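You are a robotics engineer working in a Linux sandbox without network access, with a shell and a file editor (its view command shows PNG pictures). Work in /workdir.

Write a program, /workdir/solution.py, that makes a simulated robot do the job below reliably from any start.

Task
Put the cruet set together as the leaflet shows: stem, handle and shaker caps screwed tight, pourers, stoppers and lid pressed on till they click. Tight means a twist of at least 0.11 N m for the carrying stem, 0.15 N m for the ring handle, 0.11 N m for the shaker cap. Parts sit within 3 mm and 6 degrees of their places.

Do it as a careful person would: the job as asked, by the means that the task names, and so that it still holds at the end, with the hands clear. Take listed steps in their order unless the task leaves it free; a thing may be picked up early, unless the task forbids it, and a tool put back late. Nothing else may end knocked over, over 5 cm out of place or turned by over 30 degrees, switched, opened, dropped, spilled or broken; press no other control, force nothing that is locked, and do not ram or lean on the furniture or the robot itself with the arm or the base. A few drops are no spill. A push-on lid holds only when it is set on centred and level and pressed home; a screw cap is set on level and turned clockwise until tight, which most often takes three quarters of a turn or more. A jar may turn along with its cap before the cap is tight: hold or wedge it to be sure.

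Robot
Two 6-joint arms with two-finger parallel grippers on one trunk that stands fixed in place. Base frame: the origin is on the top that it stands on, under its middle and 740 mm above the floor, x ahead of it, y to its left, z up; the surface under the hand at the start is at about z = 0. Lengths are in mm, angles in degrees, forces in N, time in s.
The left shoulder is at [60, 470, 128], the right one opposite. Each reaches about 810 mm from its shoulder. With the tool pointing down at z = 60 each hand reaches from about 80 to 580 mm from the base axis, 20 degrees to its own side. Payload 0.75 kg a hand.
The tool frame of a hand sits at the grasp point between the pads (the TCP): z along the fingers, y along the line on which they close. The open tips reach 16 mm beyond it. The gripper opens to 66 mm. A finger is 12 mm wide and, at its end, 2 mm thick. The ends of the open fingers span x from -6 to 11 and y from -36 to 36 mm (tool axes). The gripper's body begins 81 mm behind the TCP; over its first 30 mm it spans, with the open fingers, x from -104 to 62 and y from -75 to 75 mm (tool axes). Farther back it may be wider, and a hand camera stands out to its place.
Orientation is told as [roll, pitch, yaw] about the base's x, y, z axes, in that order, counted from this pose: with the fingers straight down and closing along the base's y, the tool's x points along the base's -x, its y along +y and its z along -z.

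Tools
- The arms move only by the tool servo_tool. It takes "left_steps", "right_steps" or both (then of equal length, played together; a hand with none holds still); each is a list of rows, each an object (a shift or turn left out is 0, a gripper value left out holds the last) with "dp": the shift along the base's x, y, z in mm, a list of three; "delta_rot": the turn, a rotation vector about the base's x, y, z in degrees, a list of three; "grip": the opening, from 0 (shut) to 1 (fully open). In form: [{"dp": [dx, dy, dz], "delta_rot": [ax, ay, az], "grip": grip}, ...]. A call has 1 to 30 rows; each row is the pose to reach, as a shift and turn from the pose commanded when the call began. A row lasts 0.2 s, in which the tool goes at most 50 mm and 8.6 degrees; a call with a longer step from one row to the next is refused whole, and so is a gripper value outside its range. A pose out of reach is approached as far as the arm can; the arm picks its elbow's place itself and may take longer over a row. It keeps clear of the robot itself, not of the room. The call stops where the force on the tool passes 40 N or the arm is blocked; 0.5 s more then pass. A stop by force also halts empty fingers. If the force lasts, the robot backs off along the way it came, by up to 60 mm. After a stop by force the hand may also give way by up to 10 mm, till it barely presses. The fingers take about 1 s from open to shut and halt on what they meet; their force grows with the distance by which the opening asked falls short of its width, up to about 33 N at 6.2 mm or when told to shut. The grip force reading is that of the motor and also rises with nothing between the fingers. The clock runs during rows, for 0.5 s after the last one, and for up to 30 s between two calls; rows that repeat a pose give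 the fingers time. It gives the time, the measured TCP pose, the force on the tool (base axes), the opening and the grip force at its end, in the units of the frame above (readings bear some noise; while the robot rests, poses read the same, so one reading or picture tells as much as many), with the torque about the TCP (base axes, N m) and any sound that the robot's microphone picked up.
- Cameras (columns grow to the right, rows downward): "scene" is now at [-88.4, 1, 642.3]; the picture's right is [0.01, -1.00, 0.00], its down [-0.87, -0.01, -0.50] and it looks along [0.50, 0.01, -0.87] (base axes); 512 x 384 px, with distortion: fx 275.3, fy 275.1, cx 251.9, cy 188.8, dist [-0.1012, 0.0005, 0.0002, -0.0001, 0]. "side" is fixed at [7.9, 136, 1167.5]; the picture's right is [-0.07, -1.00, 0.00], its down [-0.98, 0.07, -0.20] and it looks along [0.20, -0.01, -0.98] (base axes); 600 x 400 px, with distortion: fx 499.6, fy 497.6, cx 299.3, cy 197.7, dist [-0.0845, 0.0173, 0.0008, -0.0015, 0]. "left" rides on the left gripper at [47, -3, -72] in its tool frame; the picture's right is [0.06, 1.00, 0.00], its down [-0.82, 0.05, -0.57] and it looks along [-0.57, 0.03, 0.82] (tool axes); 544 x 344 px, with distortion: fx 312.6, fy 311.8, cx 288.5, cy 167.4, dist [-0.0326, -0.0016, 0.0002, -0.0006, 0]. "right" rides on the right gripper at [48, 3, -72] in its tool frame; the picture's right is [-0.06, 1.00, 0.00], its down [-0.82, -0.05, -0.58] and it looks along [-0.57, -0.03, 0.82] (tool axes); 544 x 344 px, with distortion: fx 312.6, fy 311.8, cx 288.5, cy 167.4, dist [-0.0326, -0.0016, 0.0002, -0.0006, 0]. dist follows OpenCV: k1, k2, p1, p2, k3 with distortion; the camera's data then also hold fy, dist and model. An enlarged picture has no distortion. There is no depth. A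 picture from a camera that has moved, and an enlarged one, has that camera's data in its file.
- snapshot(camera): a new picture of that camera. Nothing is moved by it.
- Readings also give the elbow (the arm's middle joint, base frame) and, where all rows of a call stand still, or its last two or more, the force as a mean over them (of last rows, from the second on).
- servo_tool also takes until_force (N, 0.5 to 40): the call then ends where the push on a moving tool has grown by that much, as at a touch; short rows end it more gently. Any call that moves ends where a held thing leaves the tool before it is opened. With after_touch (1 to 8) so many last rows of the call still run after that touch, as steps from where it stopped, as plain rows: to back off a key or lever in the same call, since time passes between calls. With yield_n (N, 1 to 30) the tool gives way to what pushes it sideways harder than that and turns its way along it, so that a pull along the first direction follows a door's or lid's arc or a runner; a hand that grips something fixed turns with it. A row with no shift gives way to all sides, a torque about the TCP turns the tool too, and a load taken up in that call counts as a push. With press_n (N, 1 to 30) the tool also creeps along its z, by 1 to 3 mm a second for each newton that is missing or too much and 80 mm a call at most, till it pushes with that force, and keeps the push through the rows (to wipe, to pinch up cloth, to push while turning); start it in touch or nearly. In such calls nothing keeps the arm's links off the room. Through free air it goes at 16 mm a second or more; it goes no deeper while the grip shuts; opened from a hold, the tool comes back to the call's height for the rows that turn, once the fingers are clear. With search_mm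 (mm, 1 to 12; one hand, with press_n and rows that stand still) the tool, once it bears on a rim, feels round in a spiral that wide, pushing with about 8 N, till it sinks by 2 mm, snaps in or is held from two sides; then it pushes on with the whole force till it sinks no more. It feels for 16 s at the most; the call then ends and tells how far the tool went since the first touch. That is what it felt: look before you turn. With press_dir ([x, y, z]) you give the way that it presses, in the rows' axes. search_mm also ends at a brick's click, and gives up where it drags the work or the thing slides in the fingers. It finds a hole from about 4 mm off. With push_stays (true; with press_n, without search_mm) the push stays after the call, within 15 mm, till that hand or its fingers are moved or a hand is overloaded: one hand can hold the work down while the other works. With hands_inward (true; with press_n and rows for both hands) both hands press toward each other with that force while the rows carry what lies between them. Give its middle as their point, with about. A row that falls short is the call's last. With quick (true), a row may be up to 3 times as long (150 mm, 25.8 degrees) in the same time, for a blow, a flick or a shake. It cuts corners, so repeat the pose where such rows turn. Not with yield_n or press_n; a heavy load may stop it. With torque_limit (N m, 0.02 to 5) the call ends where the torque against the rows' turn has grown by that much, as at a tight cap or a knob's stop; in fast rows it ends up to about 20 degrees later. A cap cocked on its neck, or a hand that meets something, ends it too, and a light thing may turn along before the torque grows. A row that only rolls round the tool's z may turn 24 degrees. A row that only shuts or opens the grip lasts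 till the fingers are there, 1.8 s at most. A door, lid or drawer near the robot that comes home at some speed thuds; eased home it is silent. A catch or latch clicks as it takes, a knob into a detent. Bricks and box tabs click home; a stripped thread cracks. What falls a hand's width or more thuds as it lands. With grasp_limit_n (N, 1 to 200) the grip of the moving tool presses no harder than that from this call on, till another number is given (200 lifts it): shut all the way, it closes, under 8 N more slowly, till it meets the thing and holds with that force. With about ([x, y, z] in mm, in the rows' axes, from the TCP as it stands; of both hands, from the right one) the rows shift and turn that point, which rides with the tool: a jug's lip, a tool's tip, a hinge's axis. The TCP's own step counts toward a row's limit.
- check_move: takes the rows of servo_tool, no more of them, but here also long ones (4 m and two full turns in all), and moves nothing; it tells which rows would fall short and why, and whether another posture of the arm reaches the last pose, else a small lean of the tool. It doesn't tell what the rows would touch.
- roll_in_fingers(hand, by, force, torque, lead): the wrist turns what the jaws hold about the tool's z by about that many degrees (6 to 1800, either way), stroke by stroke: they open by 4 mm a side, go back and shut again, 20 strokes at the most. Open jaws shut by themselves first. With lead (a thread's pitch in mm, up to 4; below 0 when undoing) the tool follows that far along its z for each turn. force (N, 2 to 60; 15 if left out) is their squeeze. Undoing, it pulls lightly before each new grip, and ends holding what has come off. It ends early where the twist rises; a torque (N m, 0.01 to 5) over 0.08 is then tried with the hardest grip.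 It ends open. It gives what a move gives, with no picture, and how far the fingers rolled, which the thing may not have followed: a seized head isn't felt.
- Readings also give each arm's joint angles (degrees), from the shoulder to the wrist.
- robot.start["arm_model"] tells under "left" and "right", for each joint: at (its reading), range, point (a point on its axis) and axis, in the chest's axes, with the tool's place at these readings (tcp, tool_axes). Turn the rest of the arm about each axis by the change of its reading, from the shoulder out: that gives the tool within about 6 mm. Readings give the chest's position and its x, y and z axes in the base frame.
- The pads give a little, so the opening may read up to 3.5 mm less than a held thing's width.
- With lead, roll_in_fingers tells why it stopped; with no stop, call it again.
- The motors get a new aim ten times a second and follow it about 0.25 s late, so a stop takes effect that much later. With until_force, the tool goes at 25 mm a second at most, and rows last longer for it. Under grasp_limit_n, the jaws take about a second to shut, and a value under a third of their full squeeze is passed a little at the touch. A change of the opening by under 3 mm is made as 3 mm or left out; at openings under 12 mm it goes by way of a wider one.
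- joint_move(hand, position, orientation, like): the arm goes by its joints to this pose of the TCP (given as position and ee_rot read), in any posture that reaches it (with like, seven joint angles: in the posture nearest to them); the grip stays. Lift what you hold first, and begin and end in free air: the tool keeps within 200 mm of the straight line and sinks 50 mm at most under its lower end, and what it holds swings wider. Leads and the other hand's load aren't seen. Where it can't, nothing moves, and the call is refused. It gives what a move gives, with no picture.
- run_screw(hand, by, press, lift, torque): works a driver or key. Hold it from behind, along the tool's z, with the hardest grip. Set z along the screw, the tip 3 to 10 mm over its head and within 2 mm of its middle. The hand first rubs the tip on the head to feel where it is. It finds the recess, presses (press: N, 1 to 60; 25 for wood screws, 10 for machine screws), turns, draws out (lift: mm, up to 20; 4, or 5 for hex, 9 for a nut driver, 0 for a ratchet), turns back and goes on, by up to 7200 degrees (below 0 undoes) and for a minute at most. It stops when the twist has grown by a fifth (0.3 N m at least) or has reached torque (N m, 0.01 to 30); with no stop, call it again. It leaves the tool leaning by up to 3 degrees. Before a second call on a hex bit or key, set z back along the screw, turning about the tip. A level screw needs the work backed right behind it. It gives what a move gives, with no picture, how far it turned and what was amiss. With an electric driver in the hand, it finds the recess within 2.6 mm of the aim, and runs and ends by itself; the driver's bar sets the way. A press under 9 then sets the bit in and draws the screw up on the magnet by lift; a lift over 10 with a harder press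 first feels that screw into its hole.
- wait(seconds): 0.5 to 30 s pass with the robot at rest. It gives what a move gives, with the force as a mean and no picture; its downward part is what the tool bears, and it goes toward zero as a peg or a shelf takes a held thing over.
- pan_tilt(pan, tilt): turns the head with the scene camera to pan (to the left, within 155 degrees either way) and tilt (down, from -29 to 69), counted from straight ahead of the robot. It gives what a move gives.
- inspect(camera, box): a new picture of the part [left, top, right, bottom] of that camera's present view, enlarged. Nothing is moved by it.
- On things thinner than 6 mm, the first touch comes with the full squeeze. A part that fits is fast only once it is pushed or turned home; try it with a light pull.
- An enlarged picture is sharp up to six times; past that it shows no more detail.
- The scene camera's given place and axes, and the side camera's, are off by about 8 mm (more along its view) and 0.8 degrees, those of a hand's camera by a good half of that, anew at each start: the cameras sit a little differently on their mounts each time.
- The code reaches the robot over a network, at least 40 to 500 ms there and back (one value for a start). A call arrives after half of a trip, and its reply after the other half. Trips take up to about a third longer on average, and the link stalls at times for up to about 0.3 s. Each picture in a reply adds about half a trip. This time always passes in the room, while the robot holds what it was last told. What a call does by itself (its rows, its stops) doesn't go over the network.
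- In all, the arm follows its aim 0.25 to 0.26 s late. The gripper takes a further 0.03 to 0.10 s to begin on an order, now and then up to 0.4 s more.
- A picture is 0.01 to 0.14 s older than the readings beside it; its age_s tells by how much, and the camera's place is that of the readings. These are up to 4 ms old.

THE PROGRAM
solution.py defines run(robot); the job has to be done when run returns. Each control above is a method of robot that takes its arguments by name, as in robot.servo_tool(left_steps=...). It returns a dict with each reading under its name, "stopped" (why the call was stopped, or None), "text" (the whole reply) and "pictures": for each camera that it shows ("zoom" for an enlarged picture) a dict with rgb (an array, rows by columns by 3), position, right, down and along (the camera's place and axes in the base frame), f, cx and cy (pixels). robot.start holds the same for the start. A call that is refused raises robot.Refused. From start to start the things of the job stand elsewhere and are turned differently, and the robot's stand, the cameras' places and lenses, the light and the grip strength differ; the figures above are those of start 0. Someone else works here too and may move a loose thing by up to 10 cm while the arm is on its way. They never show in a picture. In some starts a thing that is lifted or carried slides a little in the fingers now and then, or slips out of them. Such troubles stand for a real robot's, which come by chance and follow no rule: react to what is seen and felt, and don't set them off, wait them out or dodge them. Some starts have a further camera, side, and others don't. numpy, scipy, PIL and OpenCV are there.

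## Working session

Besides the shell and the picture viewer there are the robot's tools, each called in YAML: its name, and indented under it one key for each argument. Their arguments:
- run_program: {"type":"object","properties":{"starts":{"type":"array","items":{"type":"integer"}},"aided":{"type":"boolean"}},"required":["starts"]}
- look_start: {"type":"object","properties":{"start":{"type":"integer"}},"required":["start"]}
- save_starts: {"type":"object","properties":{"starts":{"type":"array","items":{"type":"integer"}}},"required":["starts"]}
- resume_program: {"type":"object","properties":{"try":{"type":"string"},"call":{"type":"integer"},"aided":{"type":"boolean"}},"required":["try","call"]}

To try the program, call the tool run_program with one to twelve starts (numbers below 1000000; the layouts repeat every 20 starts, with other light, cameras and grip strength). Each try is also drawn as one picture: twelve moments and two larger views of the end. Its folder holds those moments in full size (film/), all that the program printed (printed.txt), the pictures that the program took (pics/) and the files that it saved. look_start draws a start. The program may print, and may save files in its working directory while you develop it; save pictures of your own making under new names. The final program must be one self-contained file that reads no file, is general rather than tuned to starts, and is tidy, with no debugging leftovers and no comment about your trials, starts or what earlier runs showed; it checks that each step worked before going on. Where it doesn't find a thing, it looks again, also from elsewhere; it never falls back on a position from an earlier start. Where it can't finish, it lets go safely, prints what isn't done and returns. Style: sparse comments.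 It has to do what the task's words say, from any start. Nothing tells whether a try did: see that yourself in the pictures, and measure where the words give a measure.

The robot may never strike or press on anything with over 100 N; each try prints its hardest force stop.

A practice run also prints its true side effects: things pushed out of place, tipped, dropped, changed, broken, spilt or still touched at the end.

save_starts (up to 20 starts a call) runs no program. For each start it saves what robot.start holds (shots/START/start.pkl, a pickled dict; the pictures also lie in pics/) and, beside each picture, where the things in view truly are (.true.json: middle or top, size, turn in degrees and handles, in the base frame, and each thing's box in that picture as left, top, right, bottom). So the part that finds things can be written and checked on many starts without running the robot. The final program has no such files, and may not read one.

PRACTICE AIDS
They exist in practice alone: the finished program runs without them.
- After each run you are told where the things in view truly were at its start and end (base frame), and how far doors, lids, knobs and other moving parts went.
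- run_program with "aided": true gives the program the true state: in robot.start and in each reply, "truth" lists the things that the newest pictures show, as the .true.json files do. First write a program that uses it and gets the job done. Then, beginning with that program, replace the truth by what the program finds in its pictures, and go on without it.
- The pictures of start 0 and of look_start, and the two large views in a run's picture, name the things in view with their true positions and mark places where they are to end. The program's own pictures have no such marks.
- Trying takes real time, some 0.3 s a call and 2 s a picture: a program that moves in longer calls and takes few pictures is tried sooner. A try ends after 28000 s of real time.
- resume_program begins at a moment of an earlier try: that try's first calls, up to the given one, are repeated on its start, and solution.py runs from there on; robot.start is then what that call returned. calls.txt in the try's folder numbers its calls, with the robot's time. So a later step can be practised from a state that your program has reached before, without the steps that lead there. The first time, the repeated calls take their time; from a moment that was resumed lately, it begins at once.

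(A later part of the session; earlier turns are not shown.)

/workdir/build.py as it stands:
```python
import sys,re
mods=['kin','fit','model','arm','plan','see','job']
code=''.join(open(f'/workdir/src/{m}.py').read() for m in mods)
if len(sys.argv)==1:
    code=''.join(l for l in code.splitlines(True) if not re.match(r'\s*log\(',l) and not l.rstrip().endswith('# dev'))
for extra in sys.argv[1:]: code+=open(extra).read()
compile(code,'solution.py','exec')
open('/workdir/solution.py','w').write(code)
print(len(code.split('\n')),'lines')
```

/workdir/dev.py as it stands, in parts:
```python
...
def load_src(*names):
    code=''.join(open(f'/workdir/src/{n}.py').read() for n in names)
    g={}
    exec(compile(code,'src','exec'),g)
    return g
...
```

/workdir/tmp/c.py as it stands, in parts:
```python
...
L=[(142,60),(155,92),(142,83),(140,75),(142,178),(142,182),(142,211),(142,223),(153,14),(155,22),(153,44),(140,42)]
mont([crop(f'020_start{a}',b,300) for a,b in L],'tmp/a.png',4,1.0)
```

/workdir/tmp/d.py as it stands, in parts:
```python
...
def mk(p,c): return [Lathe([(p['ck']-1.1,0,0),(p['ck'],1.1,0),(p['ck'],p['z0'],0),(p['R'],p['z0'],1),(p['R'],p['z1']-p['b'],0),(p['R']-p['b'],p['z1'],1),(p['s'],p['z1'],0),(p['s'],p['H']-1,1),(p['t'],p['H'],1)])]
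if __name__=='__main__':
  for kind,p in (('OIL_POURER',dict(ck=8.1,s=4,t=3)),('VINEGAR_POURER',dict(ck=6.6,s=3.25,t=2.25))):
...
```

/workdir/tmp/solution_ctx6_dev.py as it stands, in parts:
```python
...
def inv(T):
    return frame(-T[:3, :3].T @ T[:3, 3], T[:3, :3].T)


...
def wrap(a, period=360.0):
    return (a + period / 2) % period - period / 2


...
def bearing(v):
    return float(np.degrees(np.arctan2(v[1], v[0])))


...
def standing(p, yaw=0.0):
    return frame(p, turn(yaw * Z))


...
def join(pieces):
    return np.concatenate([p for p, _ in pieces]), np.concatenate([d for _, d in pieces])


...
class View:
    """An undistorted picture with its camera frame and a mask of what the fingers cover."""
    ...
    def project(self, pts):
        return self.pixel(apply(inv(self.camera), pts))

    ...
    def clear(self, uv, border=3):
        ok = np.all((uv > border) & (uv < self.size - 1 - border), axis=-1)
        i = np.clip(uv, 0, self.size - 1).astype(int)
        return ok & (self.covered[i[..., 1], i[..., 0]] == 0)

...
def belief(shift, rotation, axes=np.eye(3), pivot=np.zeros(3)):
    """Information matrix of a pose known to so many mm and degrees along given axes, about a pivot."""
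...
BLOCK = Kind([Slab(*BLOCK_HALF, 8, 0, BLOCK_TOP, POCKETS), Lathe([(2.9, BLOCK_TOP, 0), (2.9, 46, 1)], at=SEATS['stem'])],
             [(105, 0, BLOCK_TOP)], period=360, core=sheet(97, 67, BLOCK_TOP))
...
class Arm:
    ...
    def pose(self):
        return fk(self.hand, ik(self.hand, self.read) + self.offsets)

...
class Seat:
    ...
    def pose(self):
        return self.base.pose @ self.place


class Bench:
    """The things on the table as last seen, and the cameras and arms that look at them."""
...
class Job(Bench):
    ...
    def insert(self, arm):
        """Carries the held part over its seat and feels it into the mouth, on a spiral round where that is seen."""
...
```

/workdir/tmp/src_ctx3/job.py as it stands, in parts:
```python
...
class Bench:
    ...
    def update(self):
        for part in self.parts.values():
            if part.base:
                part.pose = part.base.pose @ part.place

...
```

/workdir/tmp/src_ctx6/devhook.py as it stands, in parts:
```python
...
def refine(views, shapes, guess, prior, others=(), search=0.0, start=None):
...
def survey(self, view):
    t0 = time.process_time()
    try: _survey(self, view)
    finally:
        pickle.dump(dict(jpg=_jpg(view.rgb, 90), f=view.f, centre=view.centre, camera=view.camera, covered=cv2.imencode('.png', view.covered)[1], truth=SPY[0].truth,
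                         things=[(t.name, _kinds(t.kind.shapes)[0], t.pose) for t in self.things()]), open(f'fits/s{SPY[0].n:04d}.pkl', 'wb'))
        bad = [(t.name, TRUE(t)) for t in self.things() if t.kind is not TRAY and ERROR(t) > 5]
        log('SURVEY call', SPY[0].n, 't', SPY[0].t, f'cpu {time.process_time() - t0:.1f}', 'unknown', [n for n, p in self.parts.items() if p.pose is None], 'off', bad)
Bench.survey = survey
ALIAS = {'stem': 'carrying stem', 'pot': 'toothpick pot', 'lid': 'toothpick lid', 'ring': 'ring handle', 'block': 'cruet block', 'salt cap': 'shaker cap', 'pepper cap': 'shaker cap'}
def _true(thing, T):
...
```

run_program:
  starts: [200,201,202,203,204,205,206,207,208,209,210,211]
  aided: true

```text
start 200: the program ran to its end; ended at 8 s after 11 calls; force stops 0; side effects: none; picture: runs/025_start200/film.png
truly, at the start (base frame, mm): cruet block middle [259.0, -60.0, 23.0], turned 4.0 degrees; oil cruet middle [358.0, 249.0, 57.0], turned -87.0 degrees; vinegar cruet middle [376.0, -329.0, 50.0], turned -82.0 degrees; salt shaker middle [197.0, 257.0, 35.0], turned -87.0 degrees; pepper shaker middle [220.0, -367.0, 35.0], turned -82.0 degrees; toothpick pot middle [203.0, 135.0, 39.0], turned -87.0 degrees; carrying stem middle [377.0, 145.0, 69.0], turned -87.0 degrees; ring handle middle [377.0, -228.0, 34.0], turned -82.0 degrees; oil pourer middle [277.0, 260.0, 24.0], turned -87.0 degrees; oil stopper middle [280.0, 200.0, 15.0], turned -87.0 degrees; vinegar pourer middle [277.0, -315.0, 17.0], turned -122.0 degrees; vinegar stopper middle [320.0, -310.0, 12.0], turned 105.0 degrees; shaker cap middle [200.0, 197.0, 11.0], turned -87.0 degrees; shaker cap middle [211.0, -308.0, 11.0], turned -82.0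 degrees; toothpick lid middle [203.0, -247.0, 14.0], turned -82.0 degrees; parts tray middle [296.0, -296.0, 9.0], turned -82.0 degrees
truly, at the end (base frame, mm): cruet block middle [259.0, -60.0, 23.0], turned 4.0 degrees; oil cruet middle [358.0, 249.0, 57.0], turned -87.0 degrees; vinegar cruet middle [376.0, -329.0, 50.0], turned -82.0 degrees; salt shaker middle [197.0, 257.0, 35.0], turned -87.0 degrees; pepper shaker middle [220.0, -367.0, 35.0], turned -82.0 degrees; toothpick pot middle [203.0, 135.0, 39.0], turned -87.0 degrees; carrying stem middle [377.0, 145.0, 69.0], turned -87.0 degrees; ring handle middle [377.0, -228.0, 34.0], turned -82.0 degrees; oil pourer middle [277.0, 260.0, 24.0], turned -87.0 degrees; oil stopper middle [280.0, 200.0, 15.0], turned -87.0 degrees; vinegar pourer middle [277.0, -315.0, 17.0], turned -122.0 degrees; vinegar stopper middle [320.0, -310.0, 12.0], turned 105.0 degrees; shaker cap middle [200.0, 197.0, 11.0], turned -87.0 degrees; shaker cap middle [211.0, -308.0, 11.0], turned -82.0 degrees; toothpick lid middle [203.0, -247.0, 14.0], turned -82.0 degrees; parts tray middle [296.0, -296.0, 9.0], turned -82.0 degrees

start 201: the program ran to its end; ended at 8 s after 11 calls; force stops 0; side effects: none; picture: runs/025_start201/film.png
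truly, at the start (base frame, mm): cruet block middle [278.0, -37.0, 23.0], turned -88.0 degrees; oil cruet middle [355.0, 245.0, 57.0], turned -90.0 degrees; vinegar cruet middle [373.0, -315.0, 50.0], turned -88.0 degrees; salt shaker middle [195.0, 260.0, 35.0], turned -90.0 degrees; pepper shaker middle [214.0, -336.0, 35.0], turned -88.0 degrees; toothpick pot middle [195.0, 138.0, 39.0], turned -90.0 degrees; carrying stem middle [370.0, 140.0, 69.0], turned -90.0 degrees; ring handle middle [384.0, -214.0, 34.0], turned -88.0 degrees; oil pourer middle [275.0, 260.0, 24.0], turned -90.0 degrees; oil stopper middle [311.0, 171.0, 12.0], turned -174.0 degrees; vinegar pourer middle [262.0, -280.0, 17.0], turned -13.0 degrees; vinegar stopper middle [314.0, -293.0, 12.0], turned -124.0 degrees; shaker cap middle [195.0, 200.0, 11.0], turned -90.0 degrees; shaker cap middle [211.0, -276.0, 11.0], turned -88.0 degrees; toothpick lid middle [209.0, -214.0, 14.0], turned -88.0 degrees; parts tray middle [296.0, -273.0, 9.0], turned -88.0 degrees
truly, at the end (base frame, mm): cruet block middle [278.0, -37.0, 23.0], turned -88.0 degrees; oil cruet middle [355.0, 245.0, 57.0], turned -90.0 degrees; vinegar cruet middle [373.0, -315.0, 50.0], turned -88.0 degrees; salt shaker middle [195.0, 260.0, 35.0], turned -90.0 degrees; pepper shaker middle [214.0, -336.0, 35.0], turned -88.0 degrees; toothpick pot middle [195.0, 138.0, 39.0], turned -90.0 degrees; carrying stem middle [370.0, 140.0, 69.0], turned -90.0 degrees; ring handle middle [384.0, -214.0, 34.0], turned -88.0 degrees; oil pourer middle [275.0, 260.0, 24.0], turned -90.0 degrees; oil stopper middle [311.0, 171.0, 12.0], turned -174.0 degrees; vinegar pourer middle [262.0, -280.0, 17.0], turned -13.0 degrees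; vinegar stopper middle [314.0, -293.0, 12.0], turned -124.0 degrees; shaker cap middle [195.0, 200.0, 11.0], turned -90.0 degrees; shaker cap middle [211.0, -276.0, 11.0], turned -88.0 degrees; toothpick lid middle [209.0, -214.0, 14.0], turned -88.0 degrees; parts tray middle [296.0, -273.0, 9.0], turned -88.0 degrees

start 202: the program ran to its end; ended at 12 s after 11 calls; force stops 0; side effects: none; picture: runs/025_start202/film.png
truly, at the start (base frame, mm): cruet block middle [350.0, -39.0, 23.0], turned -152.0 degrees; oil cruet middle [466.0, 252.0, 57.0], turned -91.0 degrees; vinegar cruet middle [455.0, -345.0, 50.0], turned -90.0 degrees; salt shaker middle [306.0, 269.0, 35.0], turned -91.0 degrees; pepper shaker middle [295.0, -360.0, 35.0], turned -90.0 degrees; toothpick pot middle [305.0, 147.0, 39.0], turned -91.0 degrees; carrying stem middle [480.0, 147.0, 69.0], turned -91.0 degrees; ring handle middle [470.0, -245.0, 34.0], turned -90.0 degrees; oil pourer middle [361.0, 276.0, 17.0], turned -141.0 degrees; oil stopper middle [420.0, 181.0, 12.0], turned 107.0 degrees; vinegar pourer middle [375.0, -360.0, 24.0], turned -90.0 degrees; vinegar stopper middle [427.0, -278.0, 12.0], turned 34.0 degrees; shaker cap middle [306.0, 209.0, 11.0], turned -91.0 degrees; shaker cap middle [295.0, -300.0, 11.0], turned -90.0 degrees; toothpick lid middle [295.0, -238.0, 14.0], turned -90.0 degrees; parts tray middle [391.0, 208.0, 9.0], turned -91.0 degrees
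truly, at the end (base frame, mm): cruet block middle [350.0, -39.0, 23.0], turned -152.0 degrees; oil cruet middle [466.0, 252.0, 57.0], turned -91.0 degrees; vinegar cruet middle [455.0, -345.0, 50.0], turned -90.0 degrees; salt shaker middle [306.0, 269.0, 35.0], turned -91.0 degrees; pepper shaker middle [295.0, -360.0, 35.0], turned -90.0 degrees; toothpick pot middle [305.0, 147.0, 39.0], turned -91.0 degrees; carrying stem middle [480.0, 147.0, 69.0], turned -91.0 degrees; ring handle middle [470.0, -245.0, 34.0], turned -90.0 degrees; oil pourer middle [361.0, 276.0, 17.0], turned -141.0 degrees; oil stopper middle [420.0, 181.0, 12.0], turned 107.0 degrees; vinegar pourer middle [375.0, -360.0, 24.0], turned -90.0 degrees; vinegar stopper middle [427.0, -278.0, 12.0], turned 34.0 degrees; shaker cap middle [306.0, 209.0, 11.0], turned -91.0 degrees; shaker cap middle [295.0, -300.0, 11.0], turned -90.0 degrees; toothpick lid middle [295.0, -238.0, 14.0], turned -90.0 degrees; parts tray middle [380.0, -300.0, 9.0], turned -90.0 degrees

start 203: the program ran to its end; ended at 11 s after 11 calls; force stops 0; side effects: none; picture: runs/025_start203/film.png
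truly, at the start (base frame, mm): cruet block middle [169.0, 15.0, 23.0], turned -89.0 degrees; oil cruet middle [265.0, 267.0, 57.0], turned -113.0 degrees; vinegar cruet middle [259.0, -272.0, 50.0], turned -88.0 degrees; salt shaker middle [95.0, 310.0, 35.0], turned -90.0 degrees; pepper shaker middle [100.0, -293.0, 35.0], turned -88.0 degrees; toothpick pot middle [95.0, 188.0, 39.0], turned -90.0 degrees; carrying stem middle [270.0, 190.0, 69.0], turned -90.0 degrees; ring handle middle [270.0, -172.0, 34.0], turned -88.0 degrees; oil pourer middle [175.0, 310.0, 24.0], turned -90.0 degrees; oil stopper middle [147.0, 235.0, 12.0], turned 145.0 degrees; vinegar pourer middle [187.0, -264.0, 17.0], turned 7.0 degrees; vinegar stopper middle [200.0, -222.0, 12.0], turned -67.0 degrees; shaker cap middle [95.0, 250.0, 11.0], turned -90.0 degrees; shaker cap middle [97.0, -233.0, 11.0], turned -88.0 degrees; toothpick lid middle [95.0, -171.0, 14.0], turned -88.0 degrees; leaflet middle [456.0, 317.0, 133.0], turned -96.0 degrees
truly, at the end (base frame, mm): cruet block middle [169.0, 15.0, 23.0], turned -89.0 degrees; oil cruet middle [265.0, 267.0, 57.0], turned -113.0 degrees; vinegar cruet middle [259.0, -272.0, 50.0], turned -88.0 degrees; salt shaker middle [95.0, 310.0, 35.0], turned -90.0 degrees; pepper shaker middle [100.0, -293.0, 35.0], turned -88.0 degrees; toothpick pot middle [95.0, 188.0, 39.0], turned -90.0 degrees; carrying stem middle [270.0, 190.0, 69.0], turned -90.0 degrees; ring handle middle [270.0, -172.0, 34.0], turned -88.0 degrees; oil pourer middle [175.0, 310.0, 24.0], turned -90.0 degrees; oil stopper middle [147.0, 235.0, 12.0], turned 145.0 degrees; vinegar pourer middle [187.0, -264.0, 17.0], turned 7.0 degrees; vinegar stopper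 middle [200.0, -222.0, 12.0], turned -67.0 degrees; shaker cap middle [95.0, 250.0, 11.0], turned -90.0 degrees; shaker cap middle [97.0, -233.0, 11.0], turned -88.0 degrees; toothpick lid middle [95.0, -171.0, 14.0], turned -88.0 degrees; leaflet middle [456.0, 317.0, 133.0], turned -96.0 degrees

start 204: the program ran to its end; ended at 9 s after 11 calls; force stops 0; side effects: none; picture: runs/025_start204/film.png
truly, at the start (base frame, mm): cruet block middle [329.0, -15.0, 23.0], turned -87.0 degrees; oil cruet middle [417.0, 246.0, 57.0], turned 73.0 degrees; vinegar cruet middle [416.0, -290.0, 50.0], turned -90.0 degrees; salt shaker middle [255.0, 305.0, 35.0], turned -90.0 degrees; pepper shaker middle [256.0, -304.0, 35.0], turned -90.0 degrees; toothpick pot middle [255.0, 183.0, 39.0], turned -90.0 degrees; carrying stem middle [430.0, 185.0, 69.0], turned -90.0 degrees; ring handle middle [431.0, -190.0, 34.0], turned -90.0 degrees; oil pourer middle [304.0, 290.0, 17.0], turned -129.0 degrees; oil stopper middle [335.0, 245.0, 15.0], turned -90.0 degrees; vinegar pourer middle [336.0, -304.0, 24.0], turned -90.0 degrees; vinegar stopper middle [336.0, -244.0, 15.0], turned -90.0 degrees; shaker cap middle [255.0, 245.0, 11.0], turned -90.0 degrees; shaker cap middle [256.0, -244.0, 11.0], turned -90.0 degrees; toothpick lid middle [256.0, -182.0, 14.0], turned -90.0 degrees; parts tray middle [341.0, -244.0, 9.0], turned -90.0 degrees
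truly, at the end (base frame, mm): cruet block middle [329.0, -15.0, 23.0], turned -87.0 degrees; oil cruet middle [417.0, 246.0, 57.0], turned 73.0 degrees; vinegar cruet middle [416.0, -290.0, 50.0], turned -90.0 degrees; salt shaker middle [255.0, 305.0, 35.0], turned -90.0 degrees; pepper shaker middle [256.0, -304.0, 35.0], turned -90.0 degrees; toothpick pot middle [255.0, 183.0, 39.0], turned -90.0 degrees; carrying stem middle [430.0, 185.0, 69.0], turned -90.0 degrees; ring handle middle [431.0, -190.0, 34.0], turned -90.0 degrees; oil pourer middle [304.0, 290.0, 17.0], turned -129.0 degrees; oil stopper middle [335.0, 245.0, 15.0], turned -90.0 degrees; vinegar pourer middle [336.0, -304.0, 24.0], turned -90.0 degrees; vinegar stopper middle [336.0, -244.0, 15.0], turned -90.0 degrees; shaker cap middle [255.0, 245.0, 11.0], turned -90.0 degrees; shaker cap middle [256.0, -244.0, 11.0], turned -90.0 degrees; toothpick lid middle [256.0, -182.0, 14.0], turned -90.0 degrees; parts tray middle [341.0, -244.0, 9.0], turned -90.0 degrees

start 205: the program ran to its end; ended at 16 s after 11 calls; force stops 0; side effects: none; picture: runs/025_start205/film.png
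truly, at the start (base frame, mm): cruet block middle [273.0, -30.0, 23.0], turned 9.0 degrees; oil cruet middle [355.0, 245.0, 57.0], turned -90.0 degrees; vinegar cruet middle [349.0, -342.0, 50.0], turned -91.0 degrees; salt shaker middle [195.0, 260.0, 35.0], turned -90.0 degrees; pepper shaker middle [189.0, -356.0, 35.0], turned -91.0 degrees; toothpick pot middle [195.0, 138.0, 39.0], turned -90.0 degrees; carrying stem middle [370.0, 140.0, 69.0], turned -90.0 degrees; ring handle middle [365.0, -243.0, 34.0], turned -91.0 degrees; oil pourer middle [275.0, 260.0, 24.0], turned -90.0 degrees; oil stopper middle [281.0, 186.0, 12.0], turned 100.0 degrees; vinegar pourer middle [269.0, -357.0, 24.0], turned -91.0 degrees; vinegar stopper middle [292.0, -305.0, 12.0], turned -110.0 degrees; shaker cap middle [195.0, 200.0, 11.0], turned -90.0 degrees; shaker cap middle [190.0, -296.0, 11.0], turned -91.0 degrees; toothpick lid middle [190.0, -234.0, 14.0], turned -91.0 degrees; leaflet middle [532.0, 262.0, 133.0], turned -91.0 degrees
truly, at the end (base frame, mm): cruet block middle [273.0, -30.0, 23.0], turned 9.0 degrees; oil cruet middle [355.0, 245.0, 57.0], turned -90.0 degrees; vinegar cruet middle [349.0, -342.0, 50.0], turned -91.0 degrees; salt shaker middle [195.0, 260.0, 35.0], turned -90.0 degrees; pepper shaker middle [189.0, -356.0, 35.0], turned -91.0 degrees; toothpick pot middle [195.0, 138.0, 39.0], turned -90.0 degrees; carrying stem middle [370.0, 140.0, 69.0], turned -90.0 degrees; ring handle middle [365.0, -243.0, 34.0], turned -91.0 degrees; oil pourer middle [275.0, 260.0, 24.0], turned -90.0 degrees; oil stopper middle [281.0, 186.0, 12.0], turned 100.0 degrees; vinegar pourer middle [269.0, -357.0, 24.0], turned -91.0 degrees; vinegar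 stopper middle [292.0, -305.0, 12.0], turned -110.0 degrees; shaker cap middle [195.0, 200.0, 11.0], turned -90.0 degrees; shaker cap middle [190.0, -296.0, 11.0], turned -91.0 degrees; toothpick lid middle [190.0, -234.0, 14.0], turned -91.0 degrees; parts tray middle [275.0, -297.0, 9.0], turned -91.0 degrees

start 206: the program ran to its end; ended at 13 s after 11 calls; force stops 0; side effects: none; picture: runs/025_start206/film.png
truly, at the start (base frame, mm): cruet block middle [273.0, -42.0, 23.0], turned -91.0 degrees; oil cruet middle [356.0, 219.0, 57.0], turned -166.0 degrees; vinegar cruet middle [354.0, -342.0, 50.0], turned -95.0 degrees; salt shaker middle [195.0, 249.0, 35.0], turned -86.0 degrees; pepper shaker middle [193.0, -344.0, 35.0], turned -95.0 degrees; toothpick pot middle [204.0, 127.0, 39.0], turned -86.0 degrees; carrying stem middle [378.0, 142.0, 69.0], turned -86.0 degrees; ring handle middle [377.0, -243.0, 34.0], turned -95.0 degrees; oil pourer middle [275.0, 255.0, 24.0], turned -86.0 degrees; oil stopper middle [279.0, 195.0, 15.0], turned -86.0 degrees; vinegar pourer middle [273.0, -350.0, 24.0], turned -95.0 degrees; vinegar stopper middle [249.0, -295.0, 12.0], turned -167.0 degrees; shaker cap middle [200.0, 189.0, 11.0], turned -86.0 degrees; shaker cap middle [198.0, -284.0, 11.0], turned -95.0 degrees; toothpick lid middle [203.0, -222.0, 14.0], turned -95.0 degrees; parts tray middle [284.0, 195.0, 9.0], turned -86.0 degrees
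truly, at the end (base frame, mm): cruet block middle [273.0, -42.0, 23.0], turned -91.0 degrees; oil cruet middle [356.0, 219.0, 57.0], turned -166.0 degrees; vinegar cruet middle [354.0, -342.0, 50.0], turned -95.0 degrees; salt shaker middle [195.0, 249.0, 35.0], turned -86.0 degrees; pepper shaker middle [193.0, -344.0, 35.0], turned -95.0 degrees; toothpick pot middle [204.0, 127.0, 39.0], turned -86.0 degrees; carrying stem middle [378.0, 142.0, 69.0], turned -86.0 degrees; ring handle middle [377.0, -243.0, 34.0], turned -95.0 degrees; oil pourer middle [275.0, 255.0, 24.0], turned -86.0 degrees; oil stopper middle [279.0, 195.0, 15.0], turned -86.0 degrees; vinegar pourer middle [273.0, -350.0, 24.0], turned -95.0 degrees; vinegar stopper middle [249.0, -295.0, 12.0], turned -167.0 degrees; shaker cap middle [200.0, 189.0, 11.0], turned -86.0 degrees; shaker cap middle [198.0, -284.0, 11.0], turned -95.0 degrees; toothpick lid middle [203.0, -222.0, 14.0], turned -95.0 degrees; parts tray middle [283.0, -291.0, 9.0], turned -95.0 degrees

start 207: the program ran to its end; ended at 9 s after 11 calls; force stops 0; side effects: none; picture: runs/025_start207/film.png
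truly, at the start (base frame, mm): cruet block middle [278.0, -53.0, 23.0], turned -72.0 degrees; oil cruet middle [356.0, 247.0, 57.0], turned -100.0 degrees; vinegar cruet middle [365.0, -357.0, 50.0], turned -89.0 degrees; salt shaker middle [200.0, 289.0, 35.0], turned -100.0 degrees; pepper shaker middle [205.0, -374.0, 35.0], turned -89.0 degrees; toothpick pot middle [180.0, 169.0, 39.0], turned -100.0 degrees; carrying stem middle [353.0, 141.0, 69.0], turned -100.0 degrees; ring handle middle [379.0, -257.0, 34.0], turned -89.0 degrees; oil pourer middle [299.0, 192.0, 17.0], turned 173.0 degrees; oil stopper middle [241.0, 193.0, 12.0], turned -25.0 degrees; vinegar pourer middle [307.0, -342.0, 17.0], turned 80.0 degrees; vinegar stopper middle [250.0, -300.0, 12.0], turned -58.0 degrees; shaker cap middle [190.0, 230.0, 11.0], turned -100.0 degrees; shaker cap middle [204.0, -314.0, 11.0], turned -89.0 degrees; toothpick lid middle [204.0, -252.0, 14.0], turned -89.0 degrees; parts tray middle [289.0, -313.0, 9.0], turned -89.0 degrees
truly, at the end (base frame, mm): cruet block middle [278.0, -53.0, 23.0], turned -72.0 degrees; oil cruet middle [356.0, 247.0, 57.0], turned -100.0 degrees; vinegar cruet middle [365.0, -357.0, 50.0], turned -89.0 degrees; salt shaker middle [200.0, 289.0, 35.0], turned -100.0 degrees; pepper shaker middle [205.0, -374.0, 35.0], turned -89.0 degrees; toothpick pot middle [180.0, 169.0, 39.0], turned -100.0 degrees; carrying stem middle [353.0, 141.0, 69.0], turned -100.0 degrees; ring handle middle [379.0, -257.0, 34.0], turned -89.0 degrees; oil pourer middle [299.0, 192.0, 17.0], turned 173.0 degrees; oil stopper middle [241.0, 193.0, 12.0], turned -25.0 degrees; vinegar pourer middle [307.0, -342.0, 17.0], turned 80.0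 degrees; vinegar stopper middle [250.0, -300.0, 12.0], turned -58.0 degrees; shaker cap middle [190.0, 230.0, 11.0], turned -100.0 degrees; shaker cap middle [204.0, -314.0, 11.0], turned -89.0 degrees; toothpick lid middle [204.0, -252.0, 14.0], turned -89.0 degrees; parts tray middle [289.0, -313.0, 9.0], turned -89.0 degrees

start 208: the program ran to its end; ended at 11 s after 11 calls; force stops 0; side effects: none; picture: runs/025_start208/film.png
truly, at the start (base frame, mm): cruet block middle [235.0, -77.0, 23.0], turned 174.0 degrees; oil cruet middle [355.0, 245.0, 57.0], turned -90.0 degrees; vinegar cruet middle [362.0, -346.0, 50.0], turned -92.0 degrees; salt shaker middle [195.0, 260.0, 35.0], turned -90.0 degrees; pepper shaker middle [202.0, -357.0, 35.0], turned -92.0 degrees; toothpick pot middle [195.0, 138.0, 39.0], turned -90.0 degrees; carrying stem middle [370.0, 140.0, 69.0], turned -90.0 degrees; ring handle middle [380.0, -247.0, 34.0], turned -92.0 degrees; oil pourer middle [275.0, 260.0, 24.0], turned -90.0 degrees; oil stopper middle [279.0, 172.0, 12.0], turned 175.0 degrees; vinegar pourer middle [260.0, -316.0, 17.0], turned 12.0 degrees; vinegar stopper middle [308.0, -292.0, 12.0], turned -6.0 degrees; shaker cap middle [195.0, 200.0, 11.0], turned -90.0 degrees; shaker cap middle [204.0, -297.0, 11.0], turned -92.0 degrees; toothpick lid middle [205.0, -235.0, 14.0], turned -92.0 degrees; orange t-shirt middle [573.0, -141.0, 32.0], its own corners (two of the hem, then the upper outer ends) [[494.0, -145.0, 1.0], [566.0, -137.0, 1.0], [622.0, -239.0, 1.0], [518.0, -64.0, 1.0]], the middle of its top edge [657.0, -164.0, 5.0], 21% lying open
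truly, at the end (base frame, mm): cruet block middle [235.0, -77.0, 23.0], turned 174.0 degrees; oil cruet middle [355.0, 245.0, 57.0], turned -90.0 degrees; vinegar cruet middle [362.0, -346.0, 50.0], turned -92.0 degrees; salt shaker middle [195.0, 260.0, 35.0], turned -90.0 degrees; pepper shaker middle [202.0, -357.0, 35.0], turned -92.0 degrees; toothpick pot middle [195.0, 138.0, 39.0], turned -90.0 degrees; carrying stem middle [370.0, 140.0, 69.0], turned -90.0 degrees; ring handle middle [380.0, -247.0, 34.0], turned -92.0 degrees; oil pourer middle [275.0, 260.0, 24.0], turned -90.0 degrees; oil stopper middle [279.0, 172.0, 12.0], turned 175.0 degrees; vinegar pourer middle [260.0, -316.0, 17.0], turned 12.0 degrees; vinegar stopper middle [308.0, -292.0, 12.0], turned -6.0 degrees; shaker cap middle [195.0, 200.0, 11.0], turned -90.0 degrees; shaker cap middle [204.0, -297.0, 11.0], turned -92.0 degrees; toothpick lid middle [205.0, -235.0, 14.0], turned -92.0 degrees; parts tray middle [289.0, -299.0, 9.0], turned -92.0 degrees

start 209: the program ran to its end; ended at 16 s after 11 calls; force stops 0; side effects: none; picture: runs/025_start209/film.png
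truly, at the start (base frame, mm): cruet block middle [243.0, -18.0, 23.0], turned 3.0 degrees; oil cruet middle [361.0, 290.0, 57.0], turned -94.0 degrees; vinegar cruet middle [369.0, -295.0, 50.0], turned -90.0 degrees; salt shaker middle [203.0, 315.0, 35.0], turned -94.0 degrees; pepper shaker middle [209.0, -310.0, 35.0], turned -90.0 degrees; toothpick pot middle [195.0, 193.0, 39.0], turned -94.0 degrees; carrying stem middle [370.0, 184.0, 69.0], turned -94.0 degrees; ring handle middle [383.0, -195.0, 34.0], turned -90.0 degrees; oil pourer middle [283.0, 310.0, 24.0], turned -94.0 degrees; oil stopper middle [326.0, 234.0, 12.0], turned -94.0 degrees; vinegar pourer middle [262.0, -319.0, 17.0], turned -64.0 degrees; vinegar stopper middle [288.0, -250.0, 15.0], turned -90.0 degrees; shaker cap middle [199.0, 255.0, 11.0], turned -94.0 degrees; shaker cap middle [208.0, -250.0, 11.0], turned -90.0 degrees; toothpick lid middle [208.0, -188.0, 14.0], turned -90.0 degrees; parts tray middle [284.0, 250.0, 9.0], turned -94.0 degrees
truly, at the end (base frame, mm): cruet block middle [243.0, -18.0, 23.0], turned 3.0 degrees; oil cruet middle [361.0, 290.0, 57.0], turned -94.0 degrees; vinegar cruet middle [369.0, -295.0, 50.0], turned -90.0 degrees; salt shaker middle [203.0, 315.0, 35.0], turned -94.0 degrees; pepper shaker middle [209.0, -310.0, 35.0], turned -90.0 degrees; toothpick pot middle [195.0, 193.0, 39.0], turned -94.0 degrees; carrying stem middle [370.0, 184.0, 69.0], turned -94.0 degrees; ring handle middle [383.0, -195.0, 34.0], turned -90.0 degrees; oil pourer middle [283.0, 310.0, 24.0], turned -94.0 degrees; oil stopper middle [326.0, 234.0, 12.0], turned -94.0 degrees; vinegar pourer middle [262.0, -319.0, 17.0], turned -64.0 degrees; vinegar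 stopper middle [288.0, -250.0, 15.0], turned -90.0 degrees; shaker cap middle [199.0, 255.0, 11.0], turned -94.0 degrees; shaker cap middle [208.0, -250.0, 11.0], turned -90.0 degrees; toothpick lid middle [208.0, -188.0, 14.0], turned -90.0 degrees; parts tray middle [284.0, 250.0, 9.0], turned -94.0 degrees

start 210: the program ran to its end; ended at 8 s after 11 calls; force stops 0; side effects: none; picture: runs/025_start210/film.png
truly, at the start (base frame, mm): cruet block middle [169.0, -15.0, 23.0], turned -95.0 degrees; oil cruet middle [257.0, 296.0, 57.0], turned -90.0 degrees; vinegar cruet middle [255.0, -295.0, 50.0], turned -90.0 degrees; salt shaker middle [97.0, 310.0, 35.0], turned -90.0 degrees; pepper shaker middle [95.0, -310.0, 35.0], turned -90.0 degrees; toothpick pot middle [98.0, 188.0, 39.0], turned -90.0 degrees; carrying stem middle [273.0, 191.0, 69.0], turned -90.0 degrees; ring handle middle [270.0, -195.0, 34.0], turned -90.0 degrees; oil pourer middle [177.0, 310.0, 24.0], turned -90.0 degrees; oil stopper middle [208.0, 242.0, 12.0], turned -38.0 degrees; vinegar pourer middle [152.0, -299.0, 17.0], turned -149.0 degrees; vinegar stopper middle [195.0, -265.0, 12.0], turned 83.0 degrees; shaker cap middle [97.0, 250.0, 11.0], turned -90.0 degrees; shaker cap middle [95.0, -250.0, 11.0], turned -90.0 degrees; toothpick lid middle [95.0, -188.0, 14.0], turned -90.0 degrees; leaflet middle [452.0, 257.0, 133.0], turned -92.0 degrees
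truly, at the end (base frame, mm): cruet block middle [169.0, -15.0, 23.0], turned -95.0 degrees; oil cruet middle [257.0, 296.0, 57.0], turned -90.0 degrees; vinegar cruet middle [255.0, -295.0, 50.0], turned -90.0 degrees; salt shaker middle [97.0, 310.0, 35.0], turned -90.0 degrees; pepper shaker middle [95.0, -310.0, 35.0], turned -90.0 degrees; toothpick pot middle [98.0, 188.0, 39.0], turned -90.0 degrees; carrying stem middle [273.0, 191.0, 69.0], turned -90.0 degrees; ring handle middle [270.0, -195.0, 34.0], turned -90.0 degrees; oil pourer middle [177.0, 310.0, 24.0], turned -90.0 degrees; oil stopper middle [208.0, 242.0, 12.0], turned -38.0 degrees; vinegar pourer middle [152.0, -299.0, 17.0], turned -149.0 degrees; vinegar stopper middle [195.0, -265.0, 12.0], turned 83.0 degrees; shaker cap middle [97.0, 250.0, 11.0], turned -90.0 degrees; shaker cap middle [95.0, -250.0, 11.0], turned -90.0 degrees; toothpick lid middle [95.0, -188.0, 14.0], turned -90.0 degrees; leaflet middle [452.0, 257.0, 133.0], turned -92.0 degrees

start 211: the program ran to its end; ended at 9 s after 11 calls; force stops 0; side effects: none; picture: runs/025_start211/film.png
truly, at the start (base frame, mm): cruet block middle [241.0, -49.0, 23.0], turned -114.0 degrees; oil cruet middle [342.0, 220.0, 57.0], turned 9.0 degrees; vinegar cruet middle [355.0, -345.0, 50.0], turned -90.0 degrees; salt shaker middle [195.0, 260.0, 35.0], turned -90.0 degrees; pepper shaker middle [195.0, -360.0, 35.0], turned -90.0 degrees; toothpick pot middle [195.0, 138.0, 39.0], turned -90.0 degrees; carrying stem middle [370.0, 140.0, 69.0], turned -90.0 degrees; ring handle middle [370.0, -245.0, 34.0], turned -90.0 degrees; oil pourer middle [275.0, 260.0, 24.0], turned -90.0 degrees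; oil stopper middle [249.0, 182.0, 12.0], turned 13.0 degrees; vinegar pourer middle [251.0, -348.0, 17.0], turned -104.0 degrees; vinegar stopper middle [301.0, -278.0, 12.0], turned -127.0 degrees; shaker cap middle [195.0, 200.0, 11.0], turned -90.0 degrees; shaker cap middle [195.0, -300.0, 11.0], turned -90.0 degrees; toothpick lid middle [195.0, -238.0, 14.0], turned -90.0 degrees; parts tray middle [280.0, -300.0, 9.0], turned -90.0 degrees
truly, at the end (base frame, mm): cruet block middle [241.0, -49.0, 23.0], turned -114.0 degrees; oil cruet middle [342.0, 220.0, 57.0], turned 9.0 degrees; vinegar cruet middle [355.0, -345.0, 50.0], turned -90.0 degrees; salt shaker middle [195.0, 260.0, 35.0], turned -90.0 degrees; pepper shaker middle [195.0, -360.0, 35.0], turned -90.0 degrees; toothpick pot middle [195.0, 138.0, 39.0], turned -90.0 degrees; carrying stem middle [370.0, 140.0, 69.0], turned -90.0 degrees; ring handle middle [370.0, -245.0, 34.0], turned -90.0 degrees; oil pourer middle [275.0, 260.0, 24.0], turned -90.0 degrees; oil stopper middle [249.0, 182.0, 12.0], turned 13.0 degrees; vinegar pourer middle [251.0, -348.0, 17.0], turned -104.0 degrees; vinegar stopper middle [301.0, -278.0, 12.0], turned -127.0 degrees; shaker cap middle [195.0, 200.0, 11.0], turned -90.0 degrees; shaker cap middle [195.0, -300.0, 11.0], turned -90.0 degrees; toothpick lid middle [195.0, -238.0, 14.0], turned -90.0 degrees; parts tray middle [280.0, -300.0, 9.0], turned -90.0 degrees
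```

```bash
cd /workdir && python3 build.py src/devhook.py && cat > svy.py <<'EOF'
"""offline test of the head survey: python3 svy.py [k n] ; prints only what is wrong"""
import sys, glob, pickle, time, os, re
sys.path.insert(0,'/workdir')
import cv2, numpy as np
cv2.setNumThreads(1)
from dev import load_src, draw, mont
LOG=[]
def load():
    G=load_src('kin','fit','model','arm','plan','see','job')
    G['log']=lambda *a: LOG.append(' '.join(map(str,a))); G['SHARES']=[]; G['TRUE']=lambda *a:''
    return G
G=load(); globals().update({k:v for k,v in G.items() if not k.startswith('__')})
ALIAS = {'stem': 'carrying stem', 'pot': 'toothpick pot', 'lid': 'toothpick lid', 'ring': 'ring handle', 'block': 'cruet block', 'salt cap': 'shaker cap', 'pepper cap': 'shaker cap'}
def getview(path):
    D=pickle.load(open(path,'rb'))
    v=View(dict(rgb=cv2.imdecode(D['jpg'],1),f=D['f'],cx=D['centre'][0]+.5,cy=D['centre'][1]+.5),D['camera']); v.covered=cv2.imdecode(D['covered'],0)
    return v,D
def bench():
    class R:
        start=pickle.load(open('/workdir/shots/0/start.pkl','rb'))
    return Bench(R())
def trial(path):
    LOG.clear()
    v,D=getview(path); T=D['truth']; b=bench(); t0=time.process_time()
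    b.survey(v)
    t=T['cruet block'][0]; after=refine([v],BLOCK.shapes,b.block.pose,belief(12,[1,1,8]))
    true=standing([*t['centre'][:2],0],t['yaw']); notes=[]
    if abs(wrap(bearing(true[:,0])-bearing(after.pose[:,0])))>5: notes.append('BLOCK YAW')
    v.camera=true@inv(after.pose)@v.camera; b.block.pose=true
    for x in (*b.trays,*b.parts.values()): x.pose=None
    LOG.clear(); b.survey(v)
    for n,p in b.parts.items():
        if p.pose is None: notes.append(f'{n} MISSING'); continue
        t=min(T[ALIAS.get(n,n)],key=lambda t:np.linalg.norm(p.middle-t['centre'])); e=p.middle-t['centre']
        if np.linalg.norm(e)>9 or (t['tilt']<20)!=p.upright: notes.append(f'{n} off {e.round()} up={p.upright}/{t["tilt"]}')
    for names,d in ((('carrying stem','toothpick pot','salt shaker'),(0,0)),(('ring handle','toothpick lid','pepper shaker'),(0,0))):
        c=np.array([T[n][0]['centre'][:2] for n in names]); mid=(c[0]+c[2])/2; yaw=T[names[2]][0]['yaw']+90
        ok=[t for t in b.trays if t.pose is not None and np.linalg.norm(t.pose[:2,3]-mid)<12 and abs(wrap(bearing(t.pose[:,0])-yaw,180))<4]
        if not ok: notes.append(f'tray {mid} wrong')
    if any(c.pose is None for c in b.cups): notes.append('nocup%d'%sum(c.pose is None for c in b.cups))
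    return b,v,notes,time.process_time()-t0
PATHS=sorted(glob.glob('/workdir/runs/0[2-9][0-9]_start*/fits/s0011.pkl'))
if __name__=='__main__':
    k,n=(int(a) for a in sys.argv[1:3]) if len(sys.argv)>2 else (0,1)
    for path in PATHS[k::n]:
        try:
            b,v,notes,cpu=trial(path)
            low=[re.sub(r' \(array.*','',l.replace('   seek ','')) for l in LOG if 'seek' in l and float(re.search(r' (\d\.\d+)',l)[1])<0.62]
            print(path.split('/')[3],f'{cpu:.0f}s',notes,low,flush=True)
        except Setback as s: print(path,s)
EOF
(python3 svy.py 0 2 > tmp/o0.txt 2>&1 & python3 svy.py 1 2 > tmp/o1.txt 2>&1; wait); sort tmp/o0.txt tmp/o1.txt | cut -c1-330
```

```text
1965 lines
020_start140 19s ['tray [ 298.5 -297.5] wrong', 'nocup1'] ['pepper shaker 0.6', 'pepper shaker 0.6']
020_start142 21s ['nocup1'] ['pepper shaker 0.6', 'pepper shaker 0.6']
020_start153 19s ['tray [332.5 250. ] wrong', 'nocup1'] []
020_start155 18s ['nocup1'] ['pepper shaker 0.57', 'pepper shaker 0.57']
023_start160 36s ['tray [ 298.5 -297.5] wrong', 'nocup1'] ['pot 0.59', 'pepper cap 0.59', 'salt shaker 0.6', 'pot 0.59', 'pepper cap 0.59', 'salt shaker 0.6']
023_start162 20s ['nocup1'] ['pepper shaker 0.61', 'pepper shaker 0.61']
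023_start173 18s ['tray [332.5 250. ] wrong', 'nocup1'] ['oil cruet 0.6', 'oil cruet 0.6']
023_start175 16s ['nocup1'] ['pepper shaker 0.55', 'pepper shaker 0.55']
024_start181 17s ['nocup1'] ['oil cruet 0.55', 'pepper shaker 0.57', 'oil cruet 0.55', 'pepper shaker 0.57']
024_start183 28s ['pepper cap off [453. 209.   4.] up=False/0', 'tray [ 185.  -232.5] wrong', 'nocup1'] ['oil cruet 0.59', 'pot 0.56', 'pepper shaker 0.59', 'pepper cap 0.55', 'oil cruet 0.59', 'pot 0.56', 'pepper shaker 0.59', 'pepper cap 0.61']
024_start184 17s ['tray [342.5 245. ] wrong', 'nocup1'] ['pot 0.61', 'pepper shaker 0.52', 'pot 0.61', 'pepper shaker 0.52']
024_start185 23s ['nocup2'] ['oil cruet 0.61', 'oil cruet 0.61']
024_start186 15s ['tray [ 285.  -293.5] wrong', 'nocup2'] []
024_start187 17s [] ['oil cruet 0.59', 'pepper cap 0.55', 'oil cruet 0.59', 'pepper cap 0.55']
024_start189 16s ['nocup1'] ['oil cruet 0.55', 'oil cruet 0.55']
024_start190 19s ['pepper cap off [-7. -9.  8.] up=False/0', 'pot MISSING'] ['pot 0.0 False ', 'pepper shaker 0.56', 'pepper cap 0.47', 'pot 0.0 False ', 'pepper shaker 0.56', 'pepper cap 0.5']
024_start194 26s [] ['oil cruet 0.61', 'pepper shaker 0.59', 'oil cruet 0.61', 'pepper shaker 0.59']
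024_start196 18s ['pepper cap off [-9. -7.  8.] up=False/0', 'nocup1'] ['oil cruet 0.56', 'pepper cap 0.51', 'oil cruet 0.56', 'pepper cap 0.56']
024_start198 18s ['nocup1'] ['oil cruet 0.58', 'oil cruet 0.58']
024_start199 25s ['nocup2'] ['oil cruet 0.52', 'pot 0.59', 'oil cruet 0.52', 'pot 0.59']
025_start200 20s ['tray [ 298.5 -297.5] wrong', 'nocup1'] ['oil cruet 0.61', 'pepper cap 0.61', 'oil cruet 0.61', 'pepper cap 0.61']
025_start201 17s ['nocup1'] ['oil cruet 0.58', 'pot 0.61', 'oil cruet 0.58', 'pot 0.61']
025_start202 19s ['nocup1'] []
025_start203 24s ['pepper cap off [405.  47.   8.] up=False/0', 'pot MISSING', 'tray [ 185.  -232.5] wrong', 'nocup1'] ['oil cruet 0.55', 'pot 0.0 False ', 'pepper shaker 0.59', 'salt cap 0.52', 'pepper cap 0.52', 'oil cruet 0.55', 'pot 0.0 False ', 'pepper shaker 0.59', 'pepper cap 0.59']
025_start204 19s ['nocup1'] ['oil cruet 0.58', 'pepper shaker 0.61', 'oil cruet 0.58', 'pepper shaker 0.61']
025_start205 18s ['pepper cap off [-10.  -7.   8.] up=False/0', 'nocup2'] ['oil cruet 0.61', 'pot 0.6', 'pepper shaker 0.59', 'pepper cap 0.54', 'oil cruet 0.61', 'pot 0.6', 'pepper shaker 0.59', 'pepper cap 0.59']
025_start206 19s ['nocup2'] ['oil cruet 0.61', 'pepper shaker 0.61', 'oil cruet 0.61', 'pepper shaker 0.61']
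025_start207 24s [] ['oil cruet 0.56', 'pepper cap 0.6', 'oil cruet 0.56', 'pepper cap 0.6']
025_start208 30s ['nocup1'] ['oil cruet 0.59', 'salt shaker 0.6', 'oil cruet 0.59', 'salt shaker 0.6']
025_start209 17s ['nocup1'] ['oil cruet 0.61', 'pot 0.61', 'pepper shaker 0.6', 'oil cruet 0.61', 'pot 0.61', 'pepper shaker 0.6']
025_start210 16s ['nocup1'] ['oil cruet 0.61', 'pot 0.46', 'pepper shaker 0.6', 'pepper cap 0.52', 'oil cruet 0.61', 'pot 0.46', 'pepper shaker 0.6', 'pepper cap 0.52']
025_start211 18s ['pepper cap off [-6. -6.  8.] up=False/0', 'nocup1'] ['oil cruet 0.58', 'pepper shaker 0.61', 'pepper cap 0.57', 'oil cruet 0.58', 'pepper shaker 0.61', 'pepper cap 0.57']
```

```bash
cd /workdir && cat > tmp/x.py <<'EOF'
from svy import *
rows=[]
for name in ('toothpick pot','shaker cap'):
  ims=[]
  for path in PATHS:
    v,D=getview(path); T=D['truth']
    t=max(T[name],key=lambda t:t['centre'][1]); uv=v.project(np.array(t['centre'],float)).astype(int); r=55 if 'pot' in name else 36
    im=cv2.getRectSubPix(v.rgb[...,::-1].copy(),(2*r,2*r),(float(uv[0]),float(uv[1]))); im=cv2.resize(im,(130,130),interpolation=cv2.INTER_CUBIC)
    cv2.putText(im,path.split('start')[1][:3],(2,12),0,0.45,(0,0,255),1); ims.append(im)
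  ims+=[0*ims[0]]
  rows+=[np.hstack(ims[i:i+11]) for i in range(0,33,11)]
cv2.imwrite('tmp/a.png',np.vstack(rows))
EOF
python3 - < tmp/x.py
```

```text
(no output)
```

View /workdir/tmp/a.png

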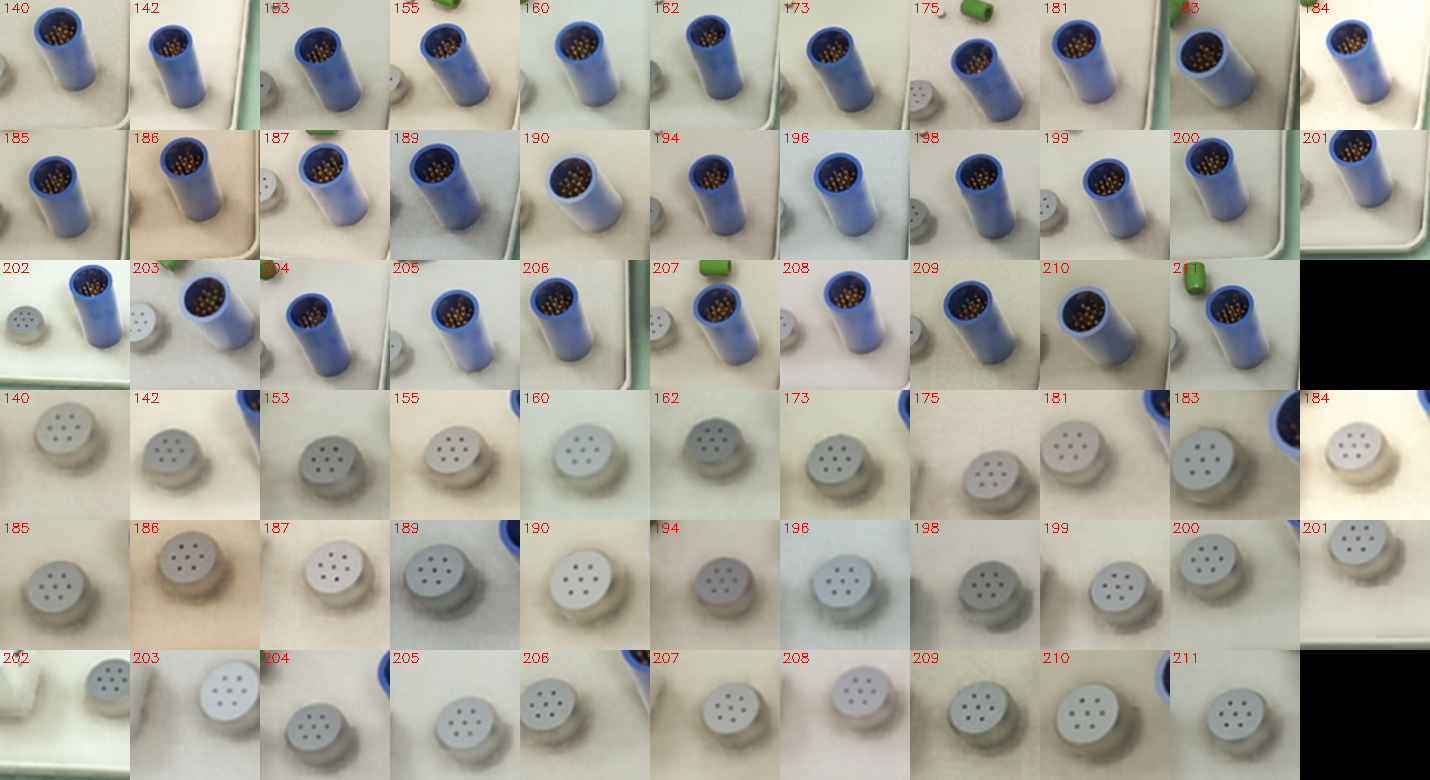

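```bash
cd /workdir && for s in 185 187 189 190 198 199; do grep -B1 'SETBACK.*not where' runs/024_start$s/trace.txt | grep fit | sed "s/^/$s /" | cut -c1-150; done; grep -v '^#' runs/024_start189/trace.txt | grep -v settle | awk '/CHECKPOINT oil_cruet/,/CHECKPOINT vinegar_cruet/' | grep -v '0.0 False' | cut -c1-200 | head -24
```

```text
185    fit 79 SHAKER call 523 share 0.07 n 214 moved [ 1.6  8.5  0.2 -0.   0.   0.6] at [202.7 271.    4.1]
187    fit 25 OIL call 163 share 0.26 n 357 moved [-7.8 -9.4 -0.5 -0.2  0.2  0.1] at [360.6 249.7  -0.5]
187    fit 26 OIL call 172 share 0.27 n 213 moved [ 1.   7.7 -1.8  0.6 -1.  -2.7] at [335.8 249.1  26. ]
187    fit 27 OIL call 242 share 0.27 n 274 moved [-1.8 -1.6  0.4  0.3 -0.2 -1.3] at [355.4 251.2   0.1]
189    fit 30 OIL call 192 share 0.39 n 299 moved [-3.1 -0.2  1.2  0.2 -0.3 -1.9] at [362.5 293.2   5.2]
189    fit 155 STEM call 1042 share 0.40 n 103 moved [ 0.3  0.5  0.   0.2 -0.2 -0. ] at [247.7  20.2  35. ]
190    fit 64 OIL_STOPPER call 404 share 0.09 n 205 moved [ 3.9  6.9 -0.6  1.5 -1.8  0.5] at [210.6 243.   11.4]
198    fit 80 CAP call 494 share 0.04 n 218 moved [  4.6 -13.6   0.5   0.    0.    0. ] at [255.3 190.    4.5]
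199    fit 139 LID call 882 share 0.02 n 127 moved [-2.5  2.9 -0.1 -0.   0.   0. ] at [ 187.7 -237.3    4. ]
CHECKPOINT oil_cruet call 182 t 346.2
   survey block 0.89
   survey tray 0.97
   survey tray 0.94
   survey oilcr=0.57 oilpo=0.80 oilst=0.83 vincr=0.77 vinpo=0.86 vinst=0.90 potpo=0.62 pepsh=0.64 lidli=0.77 stest=0.79 rinri=0.87 salca=0.72 pepca=0.72 salsh=0.69
   survey cup 0.8 [ -0.6 -63.4   4. ]
   survey cup 0.42 [76.5 91.6  3.9]
SURVEY call 189 t 353.5 cpu 1.6 unknown [] off [('block', '<block 243,-19 z0-46 y3 t0 err [6.2 2.5 0. ]>'), ('stem', '<stem 241,17 z35-165 y89 t0 err [6.1 2.4 0. ]>'), ('oil cruet', '<oil cruet 361,29
CHOOSE oil cruet left 0.4 0.4 10 [365.7 297.   58.   88.1   0.   10. ] False
   fit 30 OIL call 192 share 0.39 n 299 moved [-3.1 -0.2  1.2  0.2 -0.3 -1.9] at [362.5 293.2   5.2]
SETBACK the oil cruet is not where it was seen
   survey block 0.89
   survey tray 0.97
   survey tray 0.91
   survey oilcr=0.00 oilpo=0.81 oilst=0.83 vincr=0.77 vinpo=0.87 vinst=0.89 potpo=0.64 pepsh=0.65 lidli=0.80 stest=0.77 rinri=0.85 salca=0.71 pepca=0.72 salsh=0.70
   seek oil cruet 0.41 (array([377.3, 300.8,   3.9]), array([ 0., -0.,  1.])) <oil cruet 361,290 z4-109 y-94 t0 err [16.3 10.8 -0.6]>
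   seek oil cruet 0.42 (array([382.6, 310.4,  27.8]), array([ 1. ,  0.1, -0. ])) <oil cruet 361,290 z4-109 y-94 t0 err [ 73.6  27.5 -29.2]>
   survey cup 0.82 [ -0.6 -63.4   4. ]
   survey cup 0.57 [-78.2 -68.5   4. ]
SURVEY call 199 t 367.0 cpu 1.9 unknown ['oil cruet'] off [('block', '<block 243,-19 z0-46 y3 t0 err [6.2 2.5 0. ]>'), ('stem', '<stem 241,17 z35-165 y89 t0 err [6.1 2.4 0. ]>'), ('vinegar cruet', '<v
   seek oil cruet 0.15 (array([385.8, 292.9,   3.9]), array([-0.,  0.,  1.])) <oil cruet 361,290 z4-109 y-94 t0 err [24.8  3.  -0.6]>
   seek oil cruet 0.2 (array([341.5, 294.9,  31.8]), array([ 1. , -0.1, -0. ])) <oil cruet 361,290 z4-109 y-94 t0 err [ 32.9   1.  -25.2]>
SETBACK the oil cruet is not to be found
   survey block 0.89
```

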